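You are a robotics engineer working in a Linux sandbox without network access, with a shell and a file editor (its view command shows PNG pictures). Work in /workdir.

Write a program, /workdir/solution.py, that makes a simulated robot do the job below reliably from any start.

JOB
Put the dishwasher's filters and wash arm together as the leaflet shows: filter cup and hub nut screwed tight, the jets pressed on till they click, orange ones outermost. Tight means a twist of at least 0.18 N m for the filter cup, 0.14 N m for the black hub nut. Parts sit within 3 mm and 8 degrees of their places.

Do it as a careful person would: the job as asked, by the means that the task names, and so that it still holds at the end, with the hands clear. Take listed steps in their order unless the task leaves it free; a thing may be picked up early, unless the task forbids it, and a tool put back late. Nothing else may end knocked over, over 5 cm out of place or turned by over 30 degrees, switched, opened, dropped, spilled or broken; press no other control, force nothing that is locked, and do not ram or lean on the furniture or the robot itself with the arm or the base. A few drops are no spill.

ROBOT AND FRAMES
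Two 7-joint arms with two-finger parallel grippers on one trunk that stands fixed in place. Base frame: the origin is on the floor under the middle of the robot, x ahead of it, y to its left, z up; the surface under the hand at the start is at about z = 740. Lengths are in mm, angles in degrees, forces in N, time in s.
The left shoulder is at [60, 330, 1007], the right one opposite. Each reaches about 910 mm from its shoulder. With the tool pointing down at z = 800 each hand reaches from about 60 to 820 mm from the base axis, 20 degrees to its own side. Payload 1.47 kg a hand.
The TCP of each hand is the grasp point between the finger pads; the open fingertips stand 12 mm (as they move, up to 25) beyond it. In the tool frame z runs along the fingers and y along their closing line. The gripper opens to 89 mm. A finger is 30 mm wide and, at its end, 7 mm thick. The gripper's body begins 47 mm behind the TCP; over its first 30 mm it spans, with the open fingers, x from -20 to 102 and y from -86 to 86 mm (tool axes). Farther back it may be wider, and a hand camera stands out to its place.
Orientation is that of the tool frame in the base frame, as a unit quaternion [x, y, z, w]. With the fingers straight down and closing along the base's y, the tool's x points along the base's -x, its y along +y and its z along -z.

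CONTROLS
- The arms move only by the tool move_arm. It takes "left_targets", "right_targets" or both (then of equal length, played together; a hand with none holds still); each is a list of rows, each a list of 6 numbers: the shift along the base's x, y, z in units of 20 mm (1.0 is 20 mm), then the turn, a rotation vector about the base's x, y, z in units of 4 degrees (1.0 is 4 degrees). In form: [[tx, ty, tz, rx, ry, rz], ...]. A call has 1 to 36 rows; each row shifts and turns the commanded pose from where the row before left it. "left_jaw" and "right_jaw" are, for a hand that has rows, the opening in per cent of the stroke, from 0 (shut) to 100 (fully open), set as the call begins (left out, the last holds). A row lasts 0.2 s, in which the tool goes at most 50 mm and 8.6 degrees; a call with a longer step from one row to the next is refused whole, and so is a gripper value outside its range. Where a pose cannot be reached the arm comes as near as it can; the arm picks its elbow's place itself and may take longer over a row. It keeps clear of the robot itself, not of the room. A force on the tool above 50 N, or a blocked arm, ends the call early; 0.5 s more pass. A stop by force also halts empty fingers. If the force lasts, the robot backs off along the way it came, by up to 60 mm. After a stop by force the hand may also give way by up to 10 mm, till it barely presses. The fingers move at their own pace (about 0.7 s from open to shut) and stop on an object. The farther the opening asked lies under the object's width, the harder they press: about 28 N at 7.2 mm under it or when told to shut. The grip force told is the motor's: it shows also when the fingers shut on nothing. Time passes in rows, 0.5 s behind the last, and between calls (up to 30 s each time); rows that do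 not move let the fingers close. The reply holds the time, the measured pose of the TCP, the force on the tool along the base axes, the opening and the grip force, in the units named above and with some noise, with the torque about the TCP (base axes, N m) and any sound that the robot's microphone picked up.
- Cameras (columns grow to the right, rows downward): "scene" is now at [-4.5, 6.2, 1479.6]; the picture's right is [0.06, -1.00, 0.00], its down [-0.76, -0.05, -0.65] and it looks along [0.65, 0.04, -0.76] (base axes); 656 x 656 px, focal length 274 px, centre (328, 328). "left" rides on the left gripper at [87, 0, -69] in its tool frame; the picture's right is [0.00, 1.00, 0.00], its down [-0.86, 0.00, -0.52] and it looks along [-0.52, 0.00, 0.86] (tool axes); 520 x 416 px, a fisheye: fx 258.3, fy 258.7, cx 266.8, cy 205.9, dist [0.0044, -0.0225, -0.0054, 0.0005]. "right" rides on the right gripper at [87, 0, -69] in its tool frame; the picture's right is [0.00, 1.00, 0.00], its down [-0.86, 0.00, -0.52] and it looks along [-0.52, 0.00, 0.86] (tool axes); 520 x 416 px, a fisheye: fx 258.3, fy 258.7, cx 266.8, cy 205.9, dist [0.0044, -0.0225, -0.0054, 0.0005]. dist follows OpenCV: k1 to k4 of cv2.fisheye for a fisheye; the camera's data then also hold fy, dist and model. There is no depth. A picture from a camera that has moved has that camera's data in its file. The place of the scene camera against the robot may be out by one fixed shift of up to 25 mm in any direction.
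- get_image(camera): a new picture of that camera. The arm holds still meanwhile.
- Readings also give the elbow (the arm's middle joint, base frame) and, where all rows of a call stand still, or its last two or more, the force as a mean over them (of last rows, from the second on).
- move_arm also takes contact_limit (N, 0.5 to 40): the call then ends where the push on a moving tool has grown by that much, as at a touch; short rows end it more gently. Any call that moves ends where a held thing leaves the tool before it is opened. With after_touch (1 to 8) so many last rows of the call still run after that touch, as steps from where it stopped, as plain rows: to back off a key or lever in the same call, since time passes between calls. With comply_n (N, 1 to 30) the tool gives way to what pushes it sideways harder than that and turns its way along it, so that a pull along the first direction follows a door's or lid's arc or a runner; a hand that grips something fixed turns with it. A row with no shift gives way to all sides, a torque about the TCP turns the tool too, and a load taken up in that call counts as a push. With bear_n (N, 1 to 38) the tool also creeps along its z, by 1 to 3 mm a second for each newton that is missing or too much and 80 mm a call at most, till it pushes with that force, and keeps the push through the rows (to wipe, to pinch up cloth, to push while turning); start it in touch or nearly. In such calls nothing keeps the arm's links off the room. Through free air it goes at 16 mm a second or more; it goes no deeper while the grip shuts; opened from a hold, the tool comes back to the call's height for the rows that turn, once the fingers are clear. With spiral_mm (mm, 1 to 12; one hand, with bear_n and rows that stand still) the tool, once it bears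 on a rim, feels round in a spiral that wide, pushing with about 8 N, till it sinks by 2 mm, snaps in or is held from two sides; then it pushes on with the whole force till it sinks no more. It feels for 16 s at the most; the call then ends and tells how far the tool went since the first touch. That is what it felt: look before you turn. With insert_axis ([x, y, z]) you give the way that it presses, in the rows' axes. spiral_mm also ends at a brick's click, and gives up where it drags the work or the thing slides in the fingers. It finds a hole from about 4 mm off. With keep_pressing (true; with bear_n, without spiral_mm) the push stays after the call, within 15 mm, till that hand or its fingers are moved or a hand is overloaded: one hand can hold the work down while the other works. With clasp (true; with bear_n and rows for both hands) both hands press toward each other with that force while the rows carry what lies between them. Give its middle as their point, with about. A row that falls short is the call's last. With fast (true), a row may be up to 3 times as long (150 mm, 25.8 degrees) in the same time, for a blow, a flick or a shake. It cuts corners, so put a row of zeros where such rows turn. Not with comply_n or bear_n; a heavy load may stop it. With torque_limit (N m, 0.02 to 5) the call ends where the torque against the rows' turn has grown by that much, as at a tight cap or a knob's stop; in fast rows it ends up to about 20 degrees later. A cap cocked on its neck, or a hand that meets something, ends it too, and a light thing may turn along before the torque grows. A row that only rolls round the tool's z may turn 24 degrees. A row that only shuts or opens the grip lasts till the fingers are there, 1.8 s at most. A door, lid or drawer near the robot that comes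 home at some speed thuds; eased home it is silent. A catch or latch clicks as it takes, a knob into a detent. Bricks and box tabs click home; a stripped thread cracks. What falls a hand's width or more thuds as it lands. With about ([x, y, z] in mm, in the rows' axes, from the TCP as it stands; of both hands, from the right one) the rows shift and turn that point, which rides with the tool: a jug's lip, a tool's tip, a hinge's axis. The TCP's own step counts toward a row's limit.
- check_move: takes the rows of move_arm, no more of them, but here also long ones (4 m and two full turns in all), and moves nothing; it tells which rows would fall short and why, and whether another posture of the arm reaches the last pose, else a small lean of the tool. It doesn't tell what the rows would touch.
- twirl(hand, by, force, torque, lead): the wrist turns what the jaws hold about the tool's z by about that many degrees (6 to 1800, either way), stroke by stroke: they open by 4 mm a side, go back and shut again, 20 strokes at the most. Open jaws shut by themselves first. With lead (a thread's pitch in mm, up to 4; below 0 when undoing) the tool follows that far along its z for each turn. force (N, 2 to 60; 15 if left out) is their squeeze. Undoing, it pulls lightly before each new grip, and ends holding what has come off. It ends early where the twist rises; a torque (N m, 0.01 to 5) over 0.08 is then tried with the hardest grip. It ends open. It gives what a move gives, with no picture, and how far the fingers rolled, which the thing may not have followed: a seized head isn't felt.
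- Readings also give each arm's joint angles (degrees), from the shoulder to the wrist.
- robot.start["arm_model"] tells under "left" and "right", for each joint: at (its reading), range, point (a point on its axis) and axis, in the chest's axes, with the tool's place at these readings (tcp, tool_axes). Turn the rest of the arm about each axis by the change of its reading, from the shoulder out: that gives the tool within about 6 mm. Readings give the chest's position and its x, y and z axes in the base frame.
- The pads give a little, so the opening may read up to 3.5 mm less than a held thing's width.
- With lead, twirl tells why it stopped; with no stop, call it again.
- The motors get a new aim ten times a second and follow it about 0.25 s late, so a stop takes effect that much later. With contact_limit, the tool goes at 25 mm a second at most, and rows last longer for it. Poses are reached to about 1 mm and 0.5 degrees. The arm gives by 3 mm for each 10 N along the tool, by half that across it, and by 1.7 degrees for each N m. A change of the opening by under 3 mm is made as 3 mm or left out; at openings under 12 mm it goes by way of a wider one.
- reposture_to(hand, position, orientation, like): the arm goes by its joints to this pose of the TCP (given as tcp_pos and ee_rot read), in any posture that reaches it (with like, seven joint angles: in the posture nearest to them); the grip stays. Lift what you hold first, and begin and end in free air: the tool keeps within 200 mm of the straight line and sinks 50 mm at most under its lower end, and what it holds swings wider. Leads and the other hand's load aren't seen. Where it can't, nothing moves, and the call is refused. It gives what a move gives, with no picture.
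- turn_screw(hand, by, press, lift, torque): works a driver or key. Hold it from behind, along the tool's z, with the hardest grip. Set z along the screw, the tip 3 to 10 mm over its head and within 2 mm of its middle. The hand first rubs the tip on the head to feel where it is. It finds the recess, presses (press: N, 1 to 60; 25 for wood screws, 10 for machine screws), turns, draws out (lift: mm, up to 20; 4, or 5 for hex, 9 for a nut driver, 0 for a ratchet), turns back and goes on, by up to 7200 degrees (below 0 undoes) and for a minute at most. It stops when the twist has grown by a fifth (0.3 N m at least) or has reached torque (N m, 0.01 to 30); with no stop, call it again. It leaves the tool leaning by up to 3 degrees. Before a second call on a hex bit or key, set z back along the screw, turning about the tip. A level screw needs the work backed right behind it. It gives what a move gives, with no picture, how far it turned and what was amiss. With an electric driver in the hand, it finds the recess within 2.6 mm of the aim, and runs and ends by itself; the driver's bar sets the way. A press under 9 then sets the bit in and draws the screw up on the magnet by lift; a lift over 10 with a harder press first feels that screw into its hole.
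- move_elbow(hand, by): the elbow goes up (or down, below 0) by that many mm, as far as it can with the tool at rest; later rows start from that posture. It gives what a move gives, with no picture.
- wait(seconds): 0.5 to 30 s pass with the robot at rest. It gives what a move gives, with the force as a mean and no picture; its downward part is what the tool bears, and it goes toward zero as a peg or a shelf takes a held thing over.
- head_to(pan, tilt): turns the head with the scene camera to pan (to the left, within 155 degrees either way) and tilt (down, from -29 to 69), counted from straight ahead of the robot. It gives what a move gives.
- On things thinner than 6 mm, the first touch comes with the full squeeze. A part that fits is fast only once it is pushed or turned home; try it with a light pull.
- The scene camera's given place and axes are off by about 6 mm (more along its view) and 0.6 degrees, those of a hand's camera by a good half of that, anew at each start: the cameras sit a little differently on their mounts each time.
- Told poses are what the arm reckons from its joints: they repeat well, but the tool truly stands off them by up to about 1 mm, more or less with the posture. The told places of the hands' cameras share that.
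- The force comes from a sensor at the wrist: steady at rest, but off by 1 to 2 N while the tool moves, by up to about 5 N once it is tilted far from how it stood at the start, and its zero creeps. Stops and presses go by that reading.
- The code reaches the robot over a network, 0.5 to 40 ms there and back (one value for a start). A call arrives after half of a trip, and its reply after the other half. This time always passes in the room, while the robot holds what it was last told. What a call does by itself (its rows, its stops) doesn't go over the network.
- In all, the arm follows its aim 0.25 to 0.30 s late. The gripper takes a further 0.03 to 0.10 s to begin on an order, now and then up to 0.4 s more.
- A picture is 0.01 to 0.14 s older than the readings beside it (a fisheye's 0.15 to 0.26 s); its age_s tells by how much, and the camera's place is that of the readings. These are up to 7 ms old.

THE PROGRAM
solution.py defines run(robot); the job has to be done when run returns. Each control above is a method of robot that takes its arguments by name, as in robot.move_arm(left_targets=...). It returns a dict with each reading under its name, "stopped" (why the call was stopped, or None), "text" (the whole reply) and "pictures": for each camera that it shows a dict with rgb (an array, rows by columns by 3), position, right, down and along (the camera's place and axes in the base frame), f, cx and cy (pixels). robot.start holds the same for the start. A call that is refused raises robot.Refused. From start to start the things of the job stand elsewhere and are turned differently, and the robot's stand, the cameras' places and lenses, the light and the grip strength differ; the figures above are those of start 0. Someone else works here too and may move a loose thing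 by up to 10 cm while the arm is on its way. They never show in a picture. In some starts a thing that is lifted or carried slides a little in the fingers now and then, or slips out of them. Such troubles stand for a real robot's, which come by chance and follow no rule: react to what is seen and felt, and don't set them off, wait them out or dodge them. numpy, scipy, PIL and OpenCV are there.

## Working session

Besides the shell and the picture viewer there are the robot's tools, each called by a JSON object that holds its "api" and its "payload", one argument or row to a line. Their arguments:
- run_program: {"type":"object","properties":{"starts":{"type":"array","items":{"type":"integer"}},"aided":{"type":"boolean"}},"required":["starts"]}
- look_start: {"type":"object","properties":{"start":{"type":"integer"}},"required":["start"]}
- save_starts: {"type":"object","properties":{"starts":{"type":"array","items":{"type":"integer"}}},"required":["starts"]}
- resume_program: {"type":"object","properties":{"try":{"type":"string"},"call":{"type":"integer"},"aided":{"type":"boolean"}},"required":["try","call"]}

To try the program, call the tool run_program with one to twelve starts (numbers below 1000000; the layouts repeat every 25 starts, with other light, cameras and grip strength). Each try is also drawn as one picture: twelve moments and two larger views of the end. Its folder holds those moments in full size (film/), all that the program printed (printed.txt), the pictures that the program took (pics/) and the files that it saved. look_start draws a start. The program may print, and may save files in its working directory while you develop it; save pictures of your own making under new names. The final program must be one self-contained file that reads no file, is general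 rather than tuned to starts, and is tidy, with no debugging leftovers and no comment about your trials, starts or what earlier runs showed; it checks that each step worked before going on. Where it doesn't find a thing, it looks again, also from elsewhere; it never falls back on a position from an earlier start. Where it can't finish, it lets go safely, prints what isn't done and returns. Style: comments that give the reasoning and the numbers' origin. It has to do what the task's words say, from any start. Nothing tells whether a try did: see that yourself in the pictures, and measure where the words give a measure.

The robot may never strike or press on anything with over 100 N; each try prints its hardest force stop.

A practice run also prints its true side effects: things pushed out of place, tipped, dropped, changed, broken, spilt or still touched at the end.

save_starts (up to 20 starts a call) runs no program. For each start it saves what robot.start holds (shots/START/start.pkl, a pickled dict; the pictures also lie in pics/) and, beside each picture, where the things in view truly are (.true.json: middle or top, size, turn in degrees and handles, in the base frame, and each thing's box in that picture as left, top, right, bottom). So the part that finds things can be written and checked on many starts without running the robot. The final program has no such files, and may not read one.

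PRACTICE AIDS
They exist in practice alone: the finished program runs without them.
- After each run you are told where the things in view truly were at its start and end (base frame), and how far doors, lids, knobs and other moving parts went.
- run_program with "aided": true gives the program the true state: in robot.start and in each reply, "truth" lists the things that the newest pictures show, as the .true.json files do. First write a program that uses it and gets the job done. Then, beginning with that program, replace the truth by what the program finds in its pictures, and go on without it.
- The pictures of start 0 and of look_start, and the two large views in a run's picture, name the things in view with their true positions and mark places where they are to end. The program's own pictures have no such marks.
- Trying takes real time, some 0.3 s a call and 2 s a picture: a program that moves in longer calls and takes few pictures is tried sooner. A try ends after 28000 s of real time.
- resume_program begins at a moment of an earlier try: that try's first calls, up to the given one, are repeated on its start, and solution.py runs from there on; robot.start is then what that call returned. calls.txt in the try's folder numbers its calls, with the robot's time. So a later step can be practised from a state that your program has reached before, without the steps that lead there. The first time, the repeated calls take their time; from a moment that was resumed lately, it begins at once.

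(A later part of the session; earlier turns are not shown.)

```bash
cd /workdir; cat src/e_plan.py; cat src/c_vision.py
```

```text
# ---------------------------------------------------------------- planning

# Where a part is taken: the place along its x, the height of the fingertips and of the
# top of the gripped faces above its foot, and its width there.
Hold = collections.namedtuple("Hold", "x tips top width")
HOLDS = {SUMP: Hold(SPINDLE, 53, 74, 24.6), SCREEN: Hold(TAB, 4.5, 20, 36), CUP: Hold(0, 31.5, 40, 47),
         STRAINER: Hold(0, 17.8, 28.7, 7.4), RING: Hold(0, 1.5, 8.4, 27.5), WASH_ARM: Hold(0, 2.5, 14, 44),
         NUT: Hold(0, 3.5, 18.5, 31.8), YELLOW_JET: Hold(0, 4, 14.6, 17.8), ORANGE_JET: Hold(0, 4, 14.6, 21.8)}
ARM_ENDS = [Hold(x, 1.5, 14, 26.6) for x in (120, -120)]  # for drawing it in from afar
ANY_TURN = range(0, 360, 15)
# Where, and at which turns of the tool, a part can be pinched to be slid over the table.
SLIDE_HOLDS = {kind: [(hold, ANY_TURN)] for kind, hold in HOLDS.items()} | {
    SCREEN: [(HOLDS[SCREEN], (0, 180)), (Hold(TAB, 4.5, 20, 12), (90, 270))],
    STRAINER: [(Hold(0, 8, 16.2, 40), ANY_TURN)],
    WASH_ARM: [(Hold(x, 16, 23, 7.6), ANY_TURN) for x in (INNER_PEG, -INNER_PEG, OUTER_PEG, -OUTER_PEG)]}
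OPENING = 12  # the jaws open this much wider than the part

Grasp = collections.namedtuple("Grasp", "cost hand hold T")


def tool_at(T, hold, turn, lean=0, bearing=0):
    """The tool's pose for taking a part at T, leaning toward a bearing; None if it leans too far to pinch it."""
    bearing -= yaw_of(T)
    frame = pose(yaw=bearing, pitch=-lean) @ pose(yaw=turn - bearing, pitch=180)
    dip = abs(frame[2, :2]) @ [15, (hold.width + OPENING) / 2 + 7]  # of the tips' lowest corner
    if hold.tips + dip + abs(frame[2, 1]) * hold.width / 2 > hold.top - 3.5:
        return None
    return T @ pose(hold.x, 0, hold.tips + dip) @ frame @ pose(z=-fingertip(hold.width))


def turns_of(kind):
    """The ways of holding it: across a tab or bar from either side, a round part anyhow."""
    return (0, 180) if kind.period and kind is not SUMP else ANY_TURN


def strain(hand, T, width, points, rise=APPROACH):
    """How awkward it is for the hand to work at T: about 0 to 3, inf if it cannot."""
    room = hand.room(T, width, points)
    fingers, body = (apply(T, corners(boxes))[:, 2].min() - TABLE for boxes in (finger_boxes(width), HAND_BOXES))
    joints = hand.arm.solve(T) if room > 3 and fingers > 0 and body > 8 else None
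    if joints is None or hand.arm.solve(raised(T, rise)) is None:
        return math.inf
    stretch = hand.arm.stretch(T[:3, 3])
    wrist = max(0, abs(joints[6]) - 120) / 60 + max(0, abs(joints[4]) - 30) / 30
    return max(0, 15 - room) / 6 + wrist + max(0, stretch - 550, 350 - stretch) / 150


def best_grasp(hand, kind, T, points, turns=None, lean=0, hold=None, aside=0):
    hold, grasps = hold or HOLDS[kind], [Grasp(math.inf, hand, hold, None)]
    for turn in turns or turns_of(kind):
        P = tool_at(T, hold, turn, lean, hand.arm.bearing(T[:3, 3]))
        if P is not None:
            P = P @ pose(aside)
            askew = 10 * abs(P[:3, 1] @ T[:3, 2])  # leaning sideways, the fingers would cock the part
            grasps.append(Grasp(strain(hand, P, hold.width + OPENING, points) + askew, hand, hold, P))
    return min(grasps, key=lambda grasp: grasp.cost)


def upright_grasp(hands, thing, points):
    """The best grasp by either hand. It leans no more than the reach calls for; a part
    that stands against another is taken near the edge of the pads."""
    holds = [HOLDS[thing.kind]] + (ARM_ENDS if thing.kind is WASH_ARM else [])
    for lean, aside in [(lean, 0) for lean in range(0, 29, 4)] + [(0, 6), (0, -6), (0, 10), (0, -10)]:
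        grasp = min((best_grasp(hand, thing.kind, thing.T, points, lean=lean, hold=hold, aside=aside)
                     for hand in hands for hold in holds), key=lambda g: g.cost + abs(g.hold.x) / 100)
        if grasp.cost < math.inf:
            break
    return grasp


def best_slide(hand, thing, points):
    """A grasp, and the shift that it allows, for sliding a part as near to the shoulder as may be.

    The hand leans far out with its camera up, and pinches 3 mm from the lowest corner of the pads.
    """
    grasps, slides = [], []
    for (hold, turns), lean in itertools.product(SLIDE_HOLDS[thing.kind], (25, 35, 45)):
        for turn in turns:
            T = thing.T @ pose(hold.x, 0, hold.tips, turn) @ tool(3, 0, 0, 0, -lean)
            T = T @ pose(15, 0, -fingertip(hold.width))
            grasps.append(Grasp(strain(hand, T, hold.width + OPENING, points), hand, hold, T))
    grasps = sorted((grasp for grasp in grasps if grasp.cost < math.inf), key=lambda grasp: grasp.cost)
    for grasp, way in itertools.product(grasps[:12], range(100, 261, 20)):
        for length in range(10, 141, 10):
            shift = pose(*apply(pose(yaw=hand.arm.bearing(thing.middle) + way), [length, 0, 0]))
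            if (gap(points, shift @ thing.T, thing.kind.boxes) < min(15, length / 4)
                    or strain(hand, shift @ grasp.T, grasp.hold.width + OPENING, points) == math.inf):
                break
            slides.append((hand.arm.stretch(apply(shift, thing.middle)) + 10 * grasp.cost, grasp, shift))
    if not slides:
        raise Trouble(f"the {thing.kind.name} cannot be taken where it is")
    return min(slides, key=lambda slide: slide[0])[1:]


# The gripper's body keeps 15 mm over the table between these leans; the first lowers the camera.
LEANS = (10, -62)


def fallen_grasp(hands, thing, points):
    """The best grasp of a fallen part, and the lean at which to set it down again.

    With its top toward the camera, leaning back raises that. Any other grasp only serves to get it clear.
    """
    kind, options = thing.kind, []
    x, y, z = thing.T[:3, 2]
    ahead = math.degrees(math.atan2(-y, -x))
    waist = apply(thing.T, kind.waist)
    for turn, lean, tips in itertools.product((-9, 9, *ANY_TURN), (LEANS[0], 28, -10, -30, -45),
                                              (kind.lowest(thing.T) + 1.5, waist[2] - 5)):
        rights = lean == LEANS[0] and (z < -0.99 or abs(turn) < 10)
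        end = max(LEANS[1], lean - tilt_of(thing.T)) if rights else lean
        aside = 8 * np.sign(end)  # it is held 7 mm from the corner of the pads that will end lowest
        T = tool(*waist, ahead + turn, lean) @ pose(-aside)
        hold = Hold(0, 0, 0, np.ptp(apply(inv(T) @ thing.T, kind.skin)[:, 1]))
        corner, edge = apply(T, [(along, 0, fingertip(hold.width)) for along in (15 * np.sign(lean), aside)])[:, 2]
        if tips + edge - corner > waist[2] + 1:
            continue  # the pads would not reach down to its middle
        T = T @ pose(z=(tips - corner) / T[2, 2])
        skew = abs(T[:2, 1] @ [x, y])  # 0 with the pads on its round wall, 1 on its ends; between, they turn it
        price = 3 * skew + 12 * skew * (1 - skew) + 6 * (not rights) + (tips - TABLE) / 10
        for hand in hands:
            options.append((Grasp(strain(hand, T, hold.width + OPENING, points) + price, hand, hold, T), end))
    return min(options, key=lambda option: option[0].cost)


def free_turning(hand, T, width, points):
    """How far the tool at T can turn clockwise, and the other way, in steps of 5 degrees."""
    def reach(way):
        for turn in range(5, 185, 5):
            P = T @ pose(yaw=way * turn)  # the tool's z points down
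            joints = hand.arm.solve(P)
            if joints is None or abs(joints[6] - start[6]) > turn + 20 or hand.room(P, width, points) < 3:
                return turn - 5
        return 180

    start = hand.arm.solve(T)
    return reach(1), reach(-1)


# ---------------------------------------------------------------- seeing

class Camera:
    """What has been learned about one hand camera."""

    def __init__(self):
        self.mount = np.eye(4)  # its true place, seen from its told place
        self.table = np.zeros(3)  # the table's colour in its pictures


class View:
    """One picture from a hand that was at T with its jaws that wide."""

    def __init__(self, camera, picture, T, width):
        self.camera, self.lens, self.T, self.width = camera, picture, T, width
        self.told = np.eye(4)
        self.told[:3, :3] = np.transpose([picture[axis] for axis in ("right", "down", "along")])
        self.told[:3, 3] = apply(T, [87, 0, -69])
        self.rgb = picture["rgb"].astype(np.float32)
        # Blank out the lens's dark rim, the gripper's body and the fingers.
        self.open = np.zeros(self.rgb.shape[:2], np.uint8)
        cv2.circle(self.open, (round(picture["cx"]), round(picture["cy"])), 245, 1, -1)
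        self.open[:6] = self.open[360:] = 0
        for box in finger_boxes(width):
            self.fill(self.open, apply(T, corners([box])), 0)
        self.open = cv2.erode(self.open, np.ones((5, 5)))

    @property
    def pose(self):
        return self.told @ self.camera.mount

    def distance(self, T):
        return norm((self.pose - T)[:3, 3])

    def project(self, points):
        x, y, z = apply(inv(self.pose), points).T
        off_axis = np.hypot(x, y) + 1e-9
        angle = np.arctan2(off_axis, z)
        scale = angle * np.polyval([*self.lens["dist"][::-1], 1], angle ** 2) / off_axis
        return np.c_[self.lens["cx"] + self.lens["f"] * scale * x, self.lens["cy"] + self.lens["fy"] * scale * y]

    @staticmethod
    def pick(image, pixels):
        """The image's values at these pixels; beyond its border, those of the border."""
        u, v = np.clip(pixels.round(), 0, np.array(image.shape[1::-1]) - 1).astype(int).T
        return image[v, u]

    def shades(self):
        r, g, b = np.log(cv2.GaussianBlur(self.rgb, (0, 0), 0.9) + 4).transpose(2, 0, 1)
        return np.dstack([r - g, b - g, (r + g + b) / 3])

    def labels(self):
        """The nearest of SHADES for each pixel. Brightness counts little: shadows change it."""
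        shades = self.shades() - self.camera.table
        return np.argmin([(shades - shade[1:]) ** 2 @ [1, 1, 0.02] for shade in SHADES], 0)

    def shows(self, colours, pixels=None):
        """Whether these pixels, or else all, have one of the colours."""
        labels = self.labels if pixels is None else self.pick(self.labels, pixels)
        return np.array([shade[0] in colours for shade in SHADES])[labels]

    def fill(self, image, points, value):
        """Paint over the convex body with these corners."""
        return cv2.fillConvexPoly(image, cv2.convexHull(self.project(points).round().astype(np.int32)), value)

    def contrast(self):
        """The picture with its colour tripled: a grey part and the table are equally bright."""
        grey = self.rgb.mean(2, keepdims=True)
        return grey + 3 * (self.rgb - grey)

    def is_open(self, points):
        x, y, z = apply(inv(self.T), points).T
        between = (abs(x) < 30) & (abs(y) < self.width / 2 + 1) & (abs(z - 15) < 25)  # in front of the pads
        return between | (self.pick(self.open, self.project(points)) > 0)

    def clear_edges(self, thing, others):
        """The thing's edges in plain view: points, tangents, and the pixels free around each."""
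        eye = self.pose[:3, 3]
        points, tangents, itself = thing.kind.edges(apply(inv(thing.T), eye))
        world = apply(thing.T, points)
        free, met = np.full((2, len(points)), np.inf)
        for other in others:
            if other.kind is not LEAFLET and apart(other.T, thing.T) < other.kind.radius + thing.kind.radius + 90:
                met = np.minimum(met, other.entry(eye, world))
                rivals = apply(other.T, other.kind.edges(apply(inv(other.T), eye))[0])
                rivals = rivals[thing.entry(eye, rivals) > 0.99]
                free = np.minimum(free, cdist(self.project(world), self.project(rivals)).min(1, initial=np.inf))
        # An outline against the part itself has no contrast, and one far off is a blur.
        keep = (met > 0.99) & ((met < itself) | (itself == np.inf)) & (norm(world - eye, axis=1) < 520)
        keep &= self.is_open(world)
        return points[keep], tangents[keep], free[keep]

    def match_edges(self, T, points, tangents, reach):
        """Seek the strongest edge within `reach` pixels across each edge of a part at T.

        Gives the points that have one, the pixels where it lies and its normals.
        """
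        pixels = self.project(apply(T, points))
        along = self.project(apply(T, points + 0.1 * tangents)) - pixels
        along /= norm(along, axis=1)[:, None]
        across = along[:, ::-1] * [1, -1]
        steps = np.arange(-reach - 4, reach + 4.1, 0.5)  # 4 more pixels for the smoothing
        lines = pixels[:, None] + steps[:, None] * across[:, None]
        profiles = np.mean([cv2.remap(self.contrast, (lines + k * along[:, None]).astype(np.float32), None,
                                      cv2.INTER_LINEAR) for k in (-1, 0, 1)], 0)
        slopes = norm(ndimage.gaussian_filter1d(profiles, 2.2, axis=1, order=1), axis=2)
        best = slopes[:, 8:-8].argmax(1) + 8
        before, peak, after = (slopes[np.arange(len(best)), best + k] for k in (-1, 0, 1))
        good = (peak > np.maximum(before, after)) & (peak > 2.5)  # 2.5 lies above the grain
        shift = steps[best] + 0.25 * (before - after) / np.minimum(before - 2 * peak + after, -1e-9)
        return points[good], (pixels + shift[:, None] * across)[good], across[good]


ON_TABLE = [5, 5, 0.7, 0, 0, 20]  # the told height of a hand is good to about 0.7 mm
ON_SIDE = [5, 5, 0.7, 10, 10, 20]  # a part that lies on its side can roll
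ANYHOW = [5, 5, 5, 10, 10, 20]
WIDE, NARROW = (8, 5, 3, 2, 2), (4, 3, 2, 2)  # how many pixels far each round of a fit seeks edges
GOOD_FIT = 0.5  # a true fit meets 0.7 to 0.95 of its edges, a false one about 0.2
FAIR_FIT = 0.3  # enough in a picture from between the fingers, whose shadow hides edges


def fit(things, views, slack, reaches=WIDE, others=(), camera=None):
    """Move the things till their edges lie on those in the views.

    `slack` tells how far each may go: along x, y, z and about them, in base axes.
    A camera, if given, has its mount fitted too. Gives the share of edges met.
    """
    count = 6 * len(things)
    slacks = np.r_[np.tile(slack, len(things)), [5, 5, 5, 1, 1, 1] if camera else [0] * 6] + 1e-4
    gone = np.zeros(count + 6)
    edges = [(view, i, thing, *view.clear_edges(thing, others)) for view in views for i, thing in enumerate(things)]
    for reach in reaches:
        misses, slopes, tried = [np.zeros(0)], [np.zeros((0, count + 6))], 0
        for view, i, thing, points, tangents, free in edges:
            # Farther than a third of its radius, a small part's bore would be taken for its outline.
            near = min(reach, max(2, round(thing.kind.radius / 3 * view.lens["f"] / view.distance(thing.T))))
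            alone = (free > near + 4) | thing.kind.vivid  # else another part's edge would be taken for this one
            if not alone.any():
                continue
            tried += alone.sum()
            points, pixels, across = view.match_edges(thing.T, points[alone], tangents[alone], near)
            world, eye = apply(thing.T, points), view.pose
            misses.append(((view.project(world) - pixels) * across).sum(1))
            pull = np.transpose([((view.project(world + step) - pixels) * across).sum(1) - misses[-1]
                                 for step in 0.01 * np.eye(3)]) / 0.01
            slope = np.zeros((len(points), count + 6))
            slope[:, 6 * i:6 * i + 6] = np.c_[pull, np.radians(np.cross(world - thing.T[:3, 3], pull))]
            slope[:, count:] = -np.c_[pull @ eye[:3, :3], np.radians(np.cross(world - eye[:3, 3], pull)) @ eye[:3, :3]]
            slopes.append(slope)
        misses, slopes, step = np.concatenate(misses), np.vstack(slopes), np.zeros(count + 6)
        for scale in (reach / 2, reach / 4, reach / 6):  # edges far off are other things' edges
            weights = 1 / (1 + ((misses + slopes @ step) / max(scale, 0.4)) ** 2)
            step = np.linalg.solve(slopes.T * weights @ slopes + np.diag(slacks ** -2.0),
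                                   -slopes.T @ (weights * misses) - gone / slacks ** 2)
        gone += step
        for i, thing in enumerate(things):
            thing.T = stepped(thing.T, step[6 * i:6 * i + 6])
        if camera:
            camera.mount = camera.mount @ nudge(step[count:])
    return (abs(misses + slopes @ step) < 0.8).sum() / max(tried, 12)


CELL = 3.0
XS, YS = np.arange(90, 1150, CELL), np.arange(-800, 850, CELL)


def plan_view(views, z, *palettes):
    """For each palette, a map of the share of views that show it at height z."""
    sums = np.zeros((len(palettes) + 1, len(XS), len(YS)), np.float32)
    for view in views:
        x, y, height = view.pose[:3, 3] - [0, 0, z]
        slant = np.hypot(*np.ix_(XS - x, YS - y)) / height
        i, j = np.nonzero(slant < 1.7)  # flatter than 30 degrees shows too little
        pixels = view.project(np.c_[XS[i], YS[j], np.full(len(i), z)])
        weight = view.pick(view.open, pixels) / (1 + slant[i, j] ** 2) ** 2
        sums[:, i, j] += [weight] + [weight * view.shows(colours, pixels) for colours in palettes]
    return sums[1:] / (sums[0] + 0.01)


def stamp(outline, size):
    """The outline filled in on a patch of map cells."""
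    patch = np.zeros((2 * size + 1, 2 * size + 1), np.uint8)
    sixteenths = (outline[:, 1::-1] / CELL + size) * 16
    return cv2.fillConvexPoly(patch, sixteenths.round().astype(np.int32), 1, shift=4)


def table_top(bare):
    """The outline of the largest patch in a map of the table's colour."""
    patches = ndimage.label(ndimage.binary_opening(bare > 0.5, iterations=4))[0]
    i, j = np.nonzero(patches == np.bincount(patches[patches > 0], minlength=1).argmax())
    return cv2.convexHull(np.c_[XS[i], YS[j]].astype(np.float32))[:, 0]


def candidates(kind, views, colours, known=()):
    """Poses on the table, best first, where these colours have the part's outline."""
    main = kind.blocks[0]
    own, bare = plan_view(views, TABLE + main.top, colours, ["table"])
    size = int(kind.radius / CELL) + 6
    best, yaws = np.zeros_like(own), np.zeros_like(own)
    for yaw in range(-20, 21) if kind is LEAFLET else range(0, 180 if kind.radius > 30 else 1, 4):
        face = stamp(apply(pose(yaw=yaw), at_height(main.outline, 0)), size)
        around = cv2.dilate(face, np.ones((9, 9))) - cv2.dilate(face, np.ones((3, 3)))
        if kind is LEAFLET:
            around[size + 12:] = 0  # no table shows behind it
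        score = cv2.filter2D(own, -1, face / face.sum()) * cv2.filter2D(bare, -1, around / around.sum())
        yaws[score > best] = yaw
        best = np.maximum(best, score)
    peaks = np.argwhere((best == ndimage.maximum_filter(best, 7)) & (best > 0.25))
    found = [pose(XS[i], YS[j], TABLE, yaws[i, j]) for i, j in sorted(peaks, key=lambda p: -best[tuple(p)])]
    edge = table_top(bare)
    return [T for T in found if cv2.pointPolygonTest(edge, T[:2, 3].tolist(), True) > 25
            and not any(thing.covers(T[:3, 3], 3) for thing in known)]


def lying(kind, T, tilt, views):
    """The likeliest poses on the table in which the part, tilted so far, makes the patch of colour at T."""
    spins = range(0, kind.period or 1, 180 if kind.radius > 30 else 30 if tilt else 15)
    if not tilt:
        return [pose(*T[:2, 3], TABLE, yaw_of(T) + spin) for spin in spins]
    shifts, rated = np.mgrid[-9:10:3, -9:10:3, 0:1].reshape(3, -1).T, []
    core = 0.85 * kind.skin[::3] + 0.15 * kind.waist  # well within the outline, if the pose is right
    for yaw, spin in itertools.product(range(0, 360, 15 if tilt < 180 else 360), spins):
        turned = pose(yaw=yaw, pitch=tilt) @ pose(yaw=spin)
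        P = pose(*T[:2, 3] - apply(turned, kind.skin).mean(0)[:2], TABLE - kind.lowest(turned)) @ turned
        points = (apply(P, core) + shifts[:, None]).reshape(-1, 3)
        shown = sum(view.shows(kind.colours, view.project(points)) for view in views).reshape(len(shifts), -1).sum(1)
        rated.append((shown.max(), pose(*shifts[shown.argmax()]) @ P))
    return [P for _, P in sorted(rated, key=lambda rating: -rating[0])[:6]]


def best_fit(kind, starts, views, others, slack=None):
    """The part as it fits best from one of these poses, and the share of its edges that it meets."""
    def rate(T):
        thing = Thing(kind, T)
        share = fit([thing], views, slack or (ON_SIDE if abs(T[2, 2]) < 0.99 else ON_TABLE), others=others)
        if any(other.buries(apply(thing.T, kind.skin)).mean() > 0.15 for other in others):
            return -math.inf, thing, 0
        edges = sum(len(view.clear_edges(thing, others)[0]) for view in views)
        return (share - 0.4) * edges, thing, share  # edges met speak for a pose, the rest against it

    return max(map(rate, starts), key=lambda rating: rating[0])[1:]


def find(kind, views, known, guesses=()):
    """A part of this kind that is on the table, upright or fallen over, and is none of the known things."""
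    for T in [*guesses, *candidates(kind, views, kind.colours, known)[:3]]:
        near = views
        if kind.tilts:  # a small part; the lens's dark rim could be taken for it
            around = apply(pose(*T[:3, 3]), at_height(circle(kind.radius + 15), 10))
            near = sorted(views, key=lambda view: view.distance(T) / (view.is_open(around).mean() + 0.01))[:6]
        for tilts in {0, 180} & {0, *kind.tilts}, {0, *kind.tilts}:
            thing, share = best_fit(kind, [P for tilt in tilts for P in lying(kind, T, tilt, near)], near, known)
            if share > 0.7 or not kind.tilts:
                break
        if share > GOOD_FIT:
            return thing
    return None


def clues(kind, view, known):
    """Two pictures of what speaks for a part that is none of the known things: its colour, and edges.

    An edge is a complex number with twice the angle of its normal, so that both of its senses count alike.
    """
    own = view.shows(kind.colours)
    colour = np.where(own, 1.0, -1.0)
    # Smoothed so far, the screen's holes make no edges.
    down, right = (ndimage.gaussian_filter(view.contrast, (2, 2, 0), order) for order in ((1, 0, 0), (0, 1, 0)))
    edges, new = ((right + 1j * down) ** 2).sum(2), view.open.copy()
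    for thing in known:
        body = np.zeros(own.shape, np.uint8)
        for block in thing.kind.blocks:
            view.fill(body, apply(thing.T, block.skin()), 1)
        there = (body > 0) & view.shows(thing.kind.colours)
        colour[there] = np.where(own[there], 0, -0.3)  # the thing has that colour too, or may hide the part
        for pixel in view.project(apply(thing.T, view.clear_edges(thing, [])[0])):
            cv2.circle(new, pixel.round().astype(int).tolist(), 4, 0, -1)
    return cv2.GaussianBlur(colour * view.open, (0, 0), 1.5), new * edges / (abs(edges) + 25)


def find_perched(kind, views, known, T):
    """A part near T that has come to rest anyhow on other things.

    A swarm of random poses gathers, round by round, where the clues are strongest; an edge fit then decides.
    """
    def rate(places, turns):
        world = (points - middle) @ turns.inv().as_matrix() + places[:, None]
        scores = -2.0 * (world[:, :40, 2] < TABLE - 2).mean(1)
        for thing in known:
            if thing.kind is SUMP:
                scores -= 2 * thing.buries(world[:, :12].reshape(-1, 3)).reshape(len(world), -1).mean(1)
        for view, (colour, edges) in zip(views, pictures):
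            body, rim, beside = np.split(view.project(world.reshape(-1, 3)).reshape(len(world), -1, 2), 3, 1)
            normals = (beside - rim) @ [1j, -1]
            crossing = (view.pick(edges, rim).T * abs(normals) ** 2 / (normals ** 2 + 1e-9)).real
            scores += (view.pick(colour, body).T + crossing).mean(1) / len(views)
        return scores

    def gather(tilt, reach, count=1500):
        bounds = [*T[:2, 3] - reach, TABLE + 4], [*T[:2, 3] + reach, TABLE + 120]
        places = random.uniform(*bounds, (count, 3))
        turns = Rotation.from_euler("ZYZ", random.uniform(0, [360, tilt, 360], (count, 3)), degrees=True)
        for spread in np.geomspace(12, 0.7, 16):
            best = np.argsort(-rate(places, turns))[:count // 15].repeat(15)
            P = pose(*places[best[0]]) @ nudge([0, 0, 0, *turns[best[0]].as_rotvec(degrees=True)])
            places = np.clip(places[best] + random.normal(0, spread, (count, 3)), *bounds)
            twists = random.normal(0, spread / kind.radius, (count, 3)) * [tilt > 0, tilt > 0, 1]
            turns = Rotation.from_rotvec(twists) * turns[best]
        flip = pose(pitch=180) if kind.tilts else pose(yaw=180)  # it looks much the same the other way round
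        return [P @ pose(*-middle), P @ flip @ pose(*-middle)]

    random = np.random.default_rng()
    known = [thing for thing in known if thing.kind is not LEAFLET and apart(thing.T, T) < 350]
    pictures, middle = [clues(kind, view, known) for view in views], kind.skin.mean(0)
    rims = random.choice(np.vstack([np.c_[at_height(block.middles, block.top), block.along]
                                    for block in kind.blocks[:1] + kind.rims]), 40)
    points = np.vstack([random.choice(kind.skin, 40), rims[:, :3], rims[:, :3] + rims[:, 3:]])
    # From a low carry most parts land upright; the long, flat ones never tilt far.
    most = max(kind.tilts, default=25) + 20
    starts = [P for tilt, reach in itertools.product((0, most / 2, most), (40, 120)) for P in gather(tilt, reach)]
    thing, share = best_fit(kind, [T] + [P for P in starts if tilt_of(P) < most], views, known, ANYHOW)
    shown = np.mean([view.shows(kind.colours, view.project(apply(thing.T, kind.skin))) for view in views])
    note("  perched", kind.name, share, shown, where(thing.T), "tilt", tilt_of(thing.T))  #DBG
    return thing if share > 0.6 and shown > 0.2 else None  # of so many poses, a false one can meet half its edges
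```

```bash
cd /workdir; cat src/b_parts.py; cat dev/replay.py dev/off.py; cat /tmp/ed.py; cat /tmp/t70.py
```

```text
# ---------------------------------------------------------------- the parts

def circle(radius, x=0.0):
    """Corners of a 32-gon whose sides touch the circle."""
    angles = np.linspace(0, 2 * np.pi, 32, endpoint=False)
    return np.c_[np.cos(angles), np.sin(angles)] * radius / np.cos(np.pi / 32) + [x, 0]


def mirrored(quarter, x=0.0):
    """An outline from its first quarter, with a corner every 5 mm or less."""
    half = np.vstack([quarter, np.array(quarter)[::-1] * [-1, 1]])
    whole = np.vstack([half, -half]) + [x, 0]
    return np.vstack([np.linspace(a, b, math.ceil(norm(b - a) / 5), endpoint=False)
                      for a, b in zip(whole, np.roll(whole, -1, 0))])


def rounded(a, b):
    """The sump's outline: a superellipse of the fourth degree."""
    ways = circle(1)
    ways = np.vstack([np.linspace(p, q, 3, endpoint=False) for p, q in zip(ways, np.roll(ways, -1, 0))])
    return ways / norm(ways / [a, b], 4, axis=1)[:, None]


class Prism:
    """An upright convex block. Only `sharp` ones are drawn well enough to measure by."""

    def __init__(self, outline, bottom, top, sharp=True):
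        self.outline, self.bottom, self.top, self.sharp = outline, bottom, top, sharp
        sides = np.roll(outline, -1, 0) - outline
        self.middles = outline + sides / 2
        self.along = np.c_[sides, np.zeros(len(sides))] / norm(sides, axis=1)[:, None]
        self.normals = np.vstack([np.cross(self.along, [0, 0, 1]), [0, 0, 1], [0, 0, -1]])
        self.offsets = np.r_[(self.normals[:-2, :2] * outline).sum(1), top, -bottom]
        self.box = ([*outline.min(0), bottom], [*outline.max(0), top])

    def silhouette(self, eye):
        """Points, and their tangents, where a face seen from `eye` meets a hidden one."""
        *sides, top, bottom = self.normals @ eye > self.offsets
        sides = np.array(sides)
        points = [at_height(self.middles[sides != top], self.top),
                  at_height(self.middles[sides != bottom], self.bottom)]
        tangents = [self.along[sides != top], self.along[sides != bottom]]
        flanks = self.outline[sides != np.roll(sides, 1)]
        for z in np.arange(self.bottom + 3, self.top - 2, 3):
            points.append(at_height(flanks, z))
            tangents.append(np.tile([0, 0, 1], (len(flanks), 1)))
        return np.vstack(points), np.vstack(tangents)

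    def skin(self):
        """Points on the walls and the top, too close for a fingertip to fit between."""
        low, high = self.outline.min(0), self.outline.max(0)
        grid = np.mgrid[low[0] + 4:high[0]:8, low[1] + 4:high[1]:8].reshape(2, -1).T
        grid = grid[(grid @ self.normals[:-2, :2].T < self.offsets[:-2]).all(1)]
        walls = [at_height(self.outline, z) for z in [*np.arange(self.top, self.bottom, -14), self.bottom]]
        return np.vstack(walls + [at_height(grid, self.top)])

    def depth(self, points):
        """How far inside the block each point lies; below 0 is outside."""
        return (self.offsets - points @ self.normals.T).min(1)

    def entry(self, eye, points):
        """Where each ray from `eye` enters the block: 1 is at its point, inf is never."""
        slope = (points - eye) @ self.normals.T + 1e-12
        share = (self.offsets - 0.05 - self.normals @ eye) / slope
        first = np.where(slope < 0, share, -np.inf).max(1)
        last = np.where(slope > 0, share, np.inf).min(1)
        return np.where((first < last) & (last > 0), first, np.inf)


def at_height(outline, z):
    return np.c_[outline, np.full(len(outline), float(z))]


# Colours as (log R/G, log B/G, log brightness) less the table's own: that takes out
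# a camera's colour cast and exposure. Measured in the hand cameras' pictures.
SHADES = [("table", 0, 0, 0), ("table", 0.02, -0.07, -0.4), ("black", 0.16, 0.1, -0.9),
          ("grey", 0.14, 0.11, -0.2), ("white", 0.15, 0.08, 0.5), ("blue", -0.32, 0.65, -0.5),
          ("green", -0.45, -0.25, -0.5), ("yellow", 0.33, -0.87, 0), ("orange", 0.84, -0.5, -0.27)]


class Kind:
    """What a part looks like. The first block is its main one; holes go through that."""

    def __init__(self, name, colours, blocks, holes=(), period=0, rims=(), tilts=()):
        self.name, self.colours, self.blocks = name, colours.split(), blocks
        self.holes = [Prism(hole, blocks[0].bottom, blocks[0].top) for hole in holes]
        self.rims = self.holes + list(rims)  # top outlines that stand out by their shading
        self.vivid = not {"grey", "white"} & set(self.colours)  # its edges outdo all others nearby
        self.period = period  # the turn after which it looks the same; 0 if it is round
        self.tilts = tilts  # the angles from upright at which it can lie after a fall
        self.waist = np.array([0, 0, (blocks[0].bottom + blocks[0].top) / 2])
        self.skin = np.vstack([block.skin() for block in blocks])
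        self.boxes = [block.box for block in blocks]
        self.radius = norm(self.skin[:, :2], axis=1).max()

    def lowest(self, T):
        return apply(T, self.skin)[:, 2].min()

    def entry(self, eye, points):
        return np.min([block.entry(eye, points) for block in self.blocks], 0)

    def edges(self, eye):
        """The outline and rims seen from `eye`: points, tangents, and how far behind each
        point the ray meets the part again (inf for rims, which stand out even then)."""
        found = [block.silhouette(eye) + (False,) for block in self.blocks if block.sharp]
        found += [(at_height(rim.middles, rim.top), rim.along, True) for rim in self.rims]
        points, tangents = (np.vstack([f[i] for f in found]) for i in (0, 1))
        rim = np.concatenate([np.full(len(f[0]), f[2]) for f in found])
        entry = self.entry(eye, points)
        shown = entry > 0.99
        return points[shown], tangents[shown], np.where(rim, np.inf, entry)[shown]


# Sizes were measured by fitting these blocks to close pictures from all sides.
# The origin is under the middle of each part; the sump's x points to its spout.
WELL, SPINDLE, TAB = -37.0, 15.0, 53.3
INNER_PEG, OUTER_PEG = 61.8, 115.7
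SUMP = Kind("sump", "grey black",
            [Prism(rounded(78, 60), 0, 40), Prism(circle(12.3, SPINDLE), 40, 74),
             Prism(circle(7.5, SPINDLE), 74, 98), Prism(circle(6.8, SPINDLE), 98, 112),
             Prism(mirrored([(12, 11)], 88), 5, 30, False)],
            [circle(19.2, WELL)], 360)
SCREEN = Kind("screen", "grey white",
              [Prism(mirrored([(70, 44), (60, 54)]), 0, 2.2), Prism(mirrored([(6, 18)], TAB), 2, 20, False)],
              [circle(20, WELL), circle(13.5, SPINDLE)], 360)
CUP = Kind("filter cup", "white grey", [Prism(circle(24), 28, 40), Prism(circle(18.5), 0.5, 28)],
           [circle(15.8)], tilts=(79, 180))
BAR = Prism(mirrored([(14.5, 3.7)]), 16.2, 28.7)
STRAINER = Kind("strainer", "blue", [Prism(circle(20), 14, 16.2), Prism(circle(14), 0, 14), BAR],
                period=180, rims=[BAR], tilts=(68, 143))
RING = Kind("bearing ring", "green", [Prism(circle(13.75), 0.2, 8.4)], tilts=(90,))
WASH_ARM = Kind("wash arm", "white",
                [Prism(mirrored([(138.6, 7), (132, 12.6), (31.9, 18.6)]), 0, 14),
                 Prism(mirrored([(31.9, 18.6), (14.2, 22)]), 0, 14)]
                + [Prism(circle(3.8, x), 14, 23, False) for x in (INNER_PEG, -INNER_PEG, OUTER_PEG, -OUTER_PEG)],
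                [circle(8.3)], 180)
# The bore in its foot tells which way up the nut or a jet lies.
NUT = Kind("hub nut", "black grey", [Prism(circle(15.8), 0.3, 18.4)],
           rims=[Prism(circle(7.9), 0, 0.3)], tilts=(90, 180))
BORE = Prism(circle(4.5), 0, 0.4)
YELLOW_JET = Kind("yellow jet", "yellow", [Prism(circle(8.75), 0.4, 14.6)], rims=[BORE], tilts=(90, 180))
ORANGE_JET = Kind("orange jet", "orange", [Prism(circle(10.75), 0.4, 14.6)], rims=[BORE], tilts=(90, 180))
# The leaflet is 420 wide and leans back by 20 degrees from its front edge, its origin.
LEAFLET = Kind("leaflet", "white grey black", [Prism(mirrored([(50, 210)], 50), 0, 1)])
LEAFLET.skin = np.array([(x + 0.36 * z, y, z) for z in range(0, 271, 10) for y in range(-215, 216, 10)
                         for x in ((0, 30, 60, 90) if abs(y) == 215 else (0,))])


class Thing:
    def __init__(self, kind, T):
        self.kind, self.T = kind, T

    def entry(self, eye, points):
        """Where the rays from `eye` meet it. Only the screen is thin enough to see through."""
        eye, points = apply(inv(self.T), eye), apply(inv(self.T), points)
        entry = self.kind.entry(eye, points)
        for hole in self.kind.holes if self.kind is SCREEN else []:
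            entry[hole.entry(eye, points) < entry + 1e-6] = np.inf
        return entry

    def buries(self, points):
        """Which of the points lie well inside its main block."""
        local = apply(inv(self.T), points)
        depths = [self.kind.blocks[0].depth(local)] + [-hole.depth(local) for hole in self.kind.holes]
        return np.min(depths, 0) > 2

    def covers(self, point, margin):
        """Whether the point lies over or under the thing, or within the margin of it."""
        outline = cv2.convexHull(apply(self.T, self.kind.skin)[:, :2].astype(np.float32))
        return cv2.pointPolygonTest(outline, point[:2].tolist(), True) > -margin

    @property
    def fallen(self):
        """Whether it does anything but stand on the table."""
        return tilt_of(self.T) > 3 or self.T[2, 3] > TABLE + 3

    @property
    def middle(self):
        return apply(self.T, self.kind.skin.mean(0))

    def sits_in(self, seat):
        """The task allows 3 mm and 8 degrees; a little of that is left for the measuring."""
        off = inv(seat) @ self.T
        twist = abs(yaw_of(off)) if self.kind is SCREEN else 0  # the others may stand at any turn
        return norm(off[:3, 3]) < 2.5 and max(tilt_of(off), twist) < 7


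def fingertip(width):
    """How far the tips stand beyond the TCP: the fingers swing on links 55 mm long."""
    return math.sqrt(55 ** 2 - (width / 2 - 9) ** 2) - 29.7


def finger_boxes(width):
    """The two fingers as (low corner, high corner) in the tool frame; they thicken upward."""
    tip, half = fingertip(width), width / 2
    boxes = [((-15, half, tip - 15), (15, half + 9, tip)),
             ((-15, half, tip - 45), (15, half + 18, tip - 15)),
             ((-20, min(half, 25), -47), (20, half + 30, tip - 45))]
    return boxes + [((a[0], -b[1], a[2]), (b[0], -a[1], b[2])) for a, b in boxes]


# The gripper's body as the task gives it, then the camera's holder and the wrist behind it.
HAND_BOXES = [((-20, -86, -77), (102, 86, -47)), ((-50, -90, -130), (115, 90, -77)),
              ((-50, -50, -330), (50, 50, -130))]


def corners(boxes):
    return [corner for box in boxes for corner in itertools.product(*zip(*box))]


def gap(points, T, boxes):
    """The least distance from the points to boxes that are given in the frame T."""
    low, high = np.transpose(boxes, (1, 0, 2))
    local = apply(inv(T), points)
    local = local[((local > low.min(0) - 50) & (local < high.max(0) + 50)).all(1)][:, None]
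    return norm(np.maximum(np.maximum(low - local, local - high), 0), axis=2).min(initial=50)
exec(open('/workdir/dev/off.py').read())
import json
from PIL import Image
NOM=np.eye(4); a=math.radians(31); NOM[:3,:3]=np.transpose([[0,1,0],[-math.cos(a),0,-math.sin(a)],[-math.sin(a),0,math.cos(a)]]); NOM[:3,3]=[87,0,-69]
def note(*a): print(*[f'{x:.2f}' if isinstance(x,float) else x for x in a])
def picfiles(run): return sorted(((int(os.path.basename(f).split('_')[0]),f) for f in glob.glob(f'/workdir/runs/{run}/pics/*_*t.json')))
def mkview(job,f,width=88.7):
    p=json.load(open(f)); p['rgb']=np.array(Image.open(f[:-4]+'png').convert('RGB'))
    C=np.eye(4); C[:3,:3]=np.transpose([p[k] for k in('right','down','along')]); C[:3,3]=p['position']
    return View(job.hands['right' in os.path.basename(f)].camera,p,C@inv(NOM),width)
def bearings(run,like):
    cache=f'/tmp/{run}.pkl'; job=offline(like,'cp_1.pkl')
    if not os.path.exists(cache):
        q=[f for n,f in picfiles(run) if n>0]
        keep=Hand.look_round,Hand.jaws,Hand.fly
        Hand.look_round=lambda self,point,z,rolls=(60,180,300):[mkview(job,q.pop(0)) for _ in rolls]
        Hand.jaws=Hand.fly=lambda *a:None
        job.sump=job.leaflet=None; job.mounted=[]; job.get_bearings()
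        Hand.look_round,Hand.jaws,Hand.fly=keep
        pickle.dump(([(h.camera.mount,h.camera.table) for h in job.hands],job.leaflet.T,job.table,job.fence,[(t.kind.name,t.T) for t in job.loose]),open(cache,'wb'))
    cams,L,job.table,job.fence,loose=pickle.load(open(cache,'rb')); job.leaflet=Thing(LEAFLET,L); job.loose=[Thing(KINDS[n],T) for n,T in loose]
    for h,(m,t) in zip(job.hands,cams): h.camera.mount,h.camera.table=m,t
    return job
def built(job,T,arm_yaw,jets=()):
    job.sump=Thing(SUMP,T); job.mounted=[Thing(k,T@pose(s.x,0,s.end)) for k,s in SEATS.items()]
    arm=job.on_sump(WASH_ARM); arm.T=pose(*arm.T[:3,3],arm_yaw)
    for k,x in jets: t=Thing(k,job.peg(x)); job.mounted.append(t); job.jets[x]=t; job.clicked.add(x)
# offline job from a checkpoint: job=offline('041_start59','cp_6.pkl')
import sys,pickle,glob,os,itertools,time
src=''.join(open(f).read() for f in sorted(glob.glob('/workdir/src/[a-z]_*.py')))
exec(compile(src,'sol','exec'))
np.set_printoptions(suppress=True,linewidth=200,precision=2)
def note(*a): pass
def where(T): return f'({T[0,3]:.1f},{T[1,3]:.1f},{T[2,3]:.1f};{yaw_of(T):.1f})'
KINDS={k.name:k for k in [SUMP,LEAFLET]+LOOSE_PARTS}
def offline(run,cp):
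    d=pickle.load(open(f'/workdir/runs/{run}/{cp}','rb'))
    class R: start={'arm_model':d['model'],'chest position':[0,0,1007.],**{f'{h}_tcp_pos':[400,0,1000] for h in('left','right')},**{f'{h}_ee_rot':[0,1,0,0] for h in('left','right')},**{f'{h}_grip_width':88 for h in('left','right')}}
    job=Job(R); un=lambda ts:[Thing(KINDS[n],T) for n,T in ts]
    job.sump,job.leaflet=un(d['fixed']); job.loose=un(d['loose']); job.mounted=un(d['mounted']); job.fence=d['fence']; job.table=d['table']
    return job
def sub(f,a,b):
    s=open(f).read(); assert s.count(a)==1,(f,a,s.count(a)); open(f,'w').write(s.replace(a,b))
def between(f,a,b,new):
    s=open(f).read(); i=s.index(a); k=s.index(b,i) if b else len(s); open(f,'w').write(s[:i]+new+s[k:])
g,p,v,d,e,j=('/workdir/src/'+n+'.py' for n in ('a_geom','b_parts','c_vision','d_hand','e_plan','f_job'))
exec(open('/workdir/dev/replay.py').read())
job=bearings('046_start70','041_start45')
built(job,pose(629,156,740,18)@pose(-11.7),18,[(YELLOW_JET,-INNER_PEG)])
F=picfiles('046_start70'); V=lambda a,b,w=88.7:[mkview(job,f,w) for n,f in F if a<=n<=b]
job.put_sump(job.measure_sump(V(982,988,30)))
arm=job.on_sump(WASH_ARM); s,sh=best_fit(WASH_ARM,[arm.T],V(982,988,30),job.things([arm]),[1,1,1,2,2,10]); job.put_arm(s.T); print(sh,where(s.T),tilt_of(s.T))
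sw=V(992,1064); print(len(sw))
job.loose=[Thing(ORANGE_JET,pose(513,221,740)),Thing(ORANGE_JET,pose(655,47,740))]
known=job.things()
print('cands',[where(T) for T in candidates(YELLOW_JET,sw,YELLOW_JET.colours,known)])
t=find(YELLOW_JET,sw,known); print('find',t and (where(t.T),tilt_of(t.T)))
close=V(1068,1084); print(len(close))
t=find(YELLOW_JET,close,known); print('findclose',t and (where(t.T),tilt_of(t.T)))
for i in range(3):
    t=find_perched(YELLOW_JET,close,known,job.sump.T@pose(SPINDLE,0,110.9))
for n,f in F:
    if 1064<n<1135: print(n,where(mkview(job,f).T))
```

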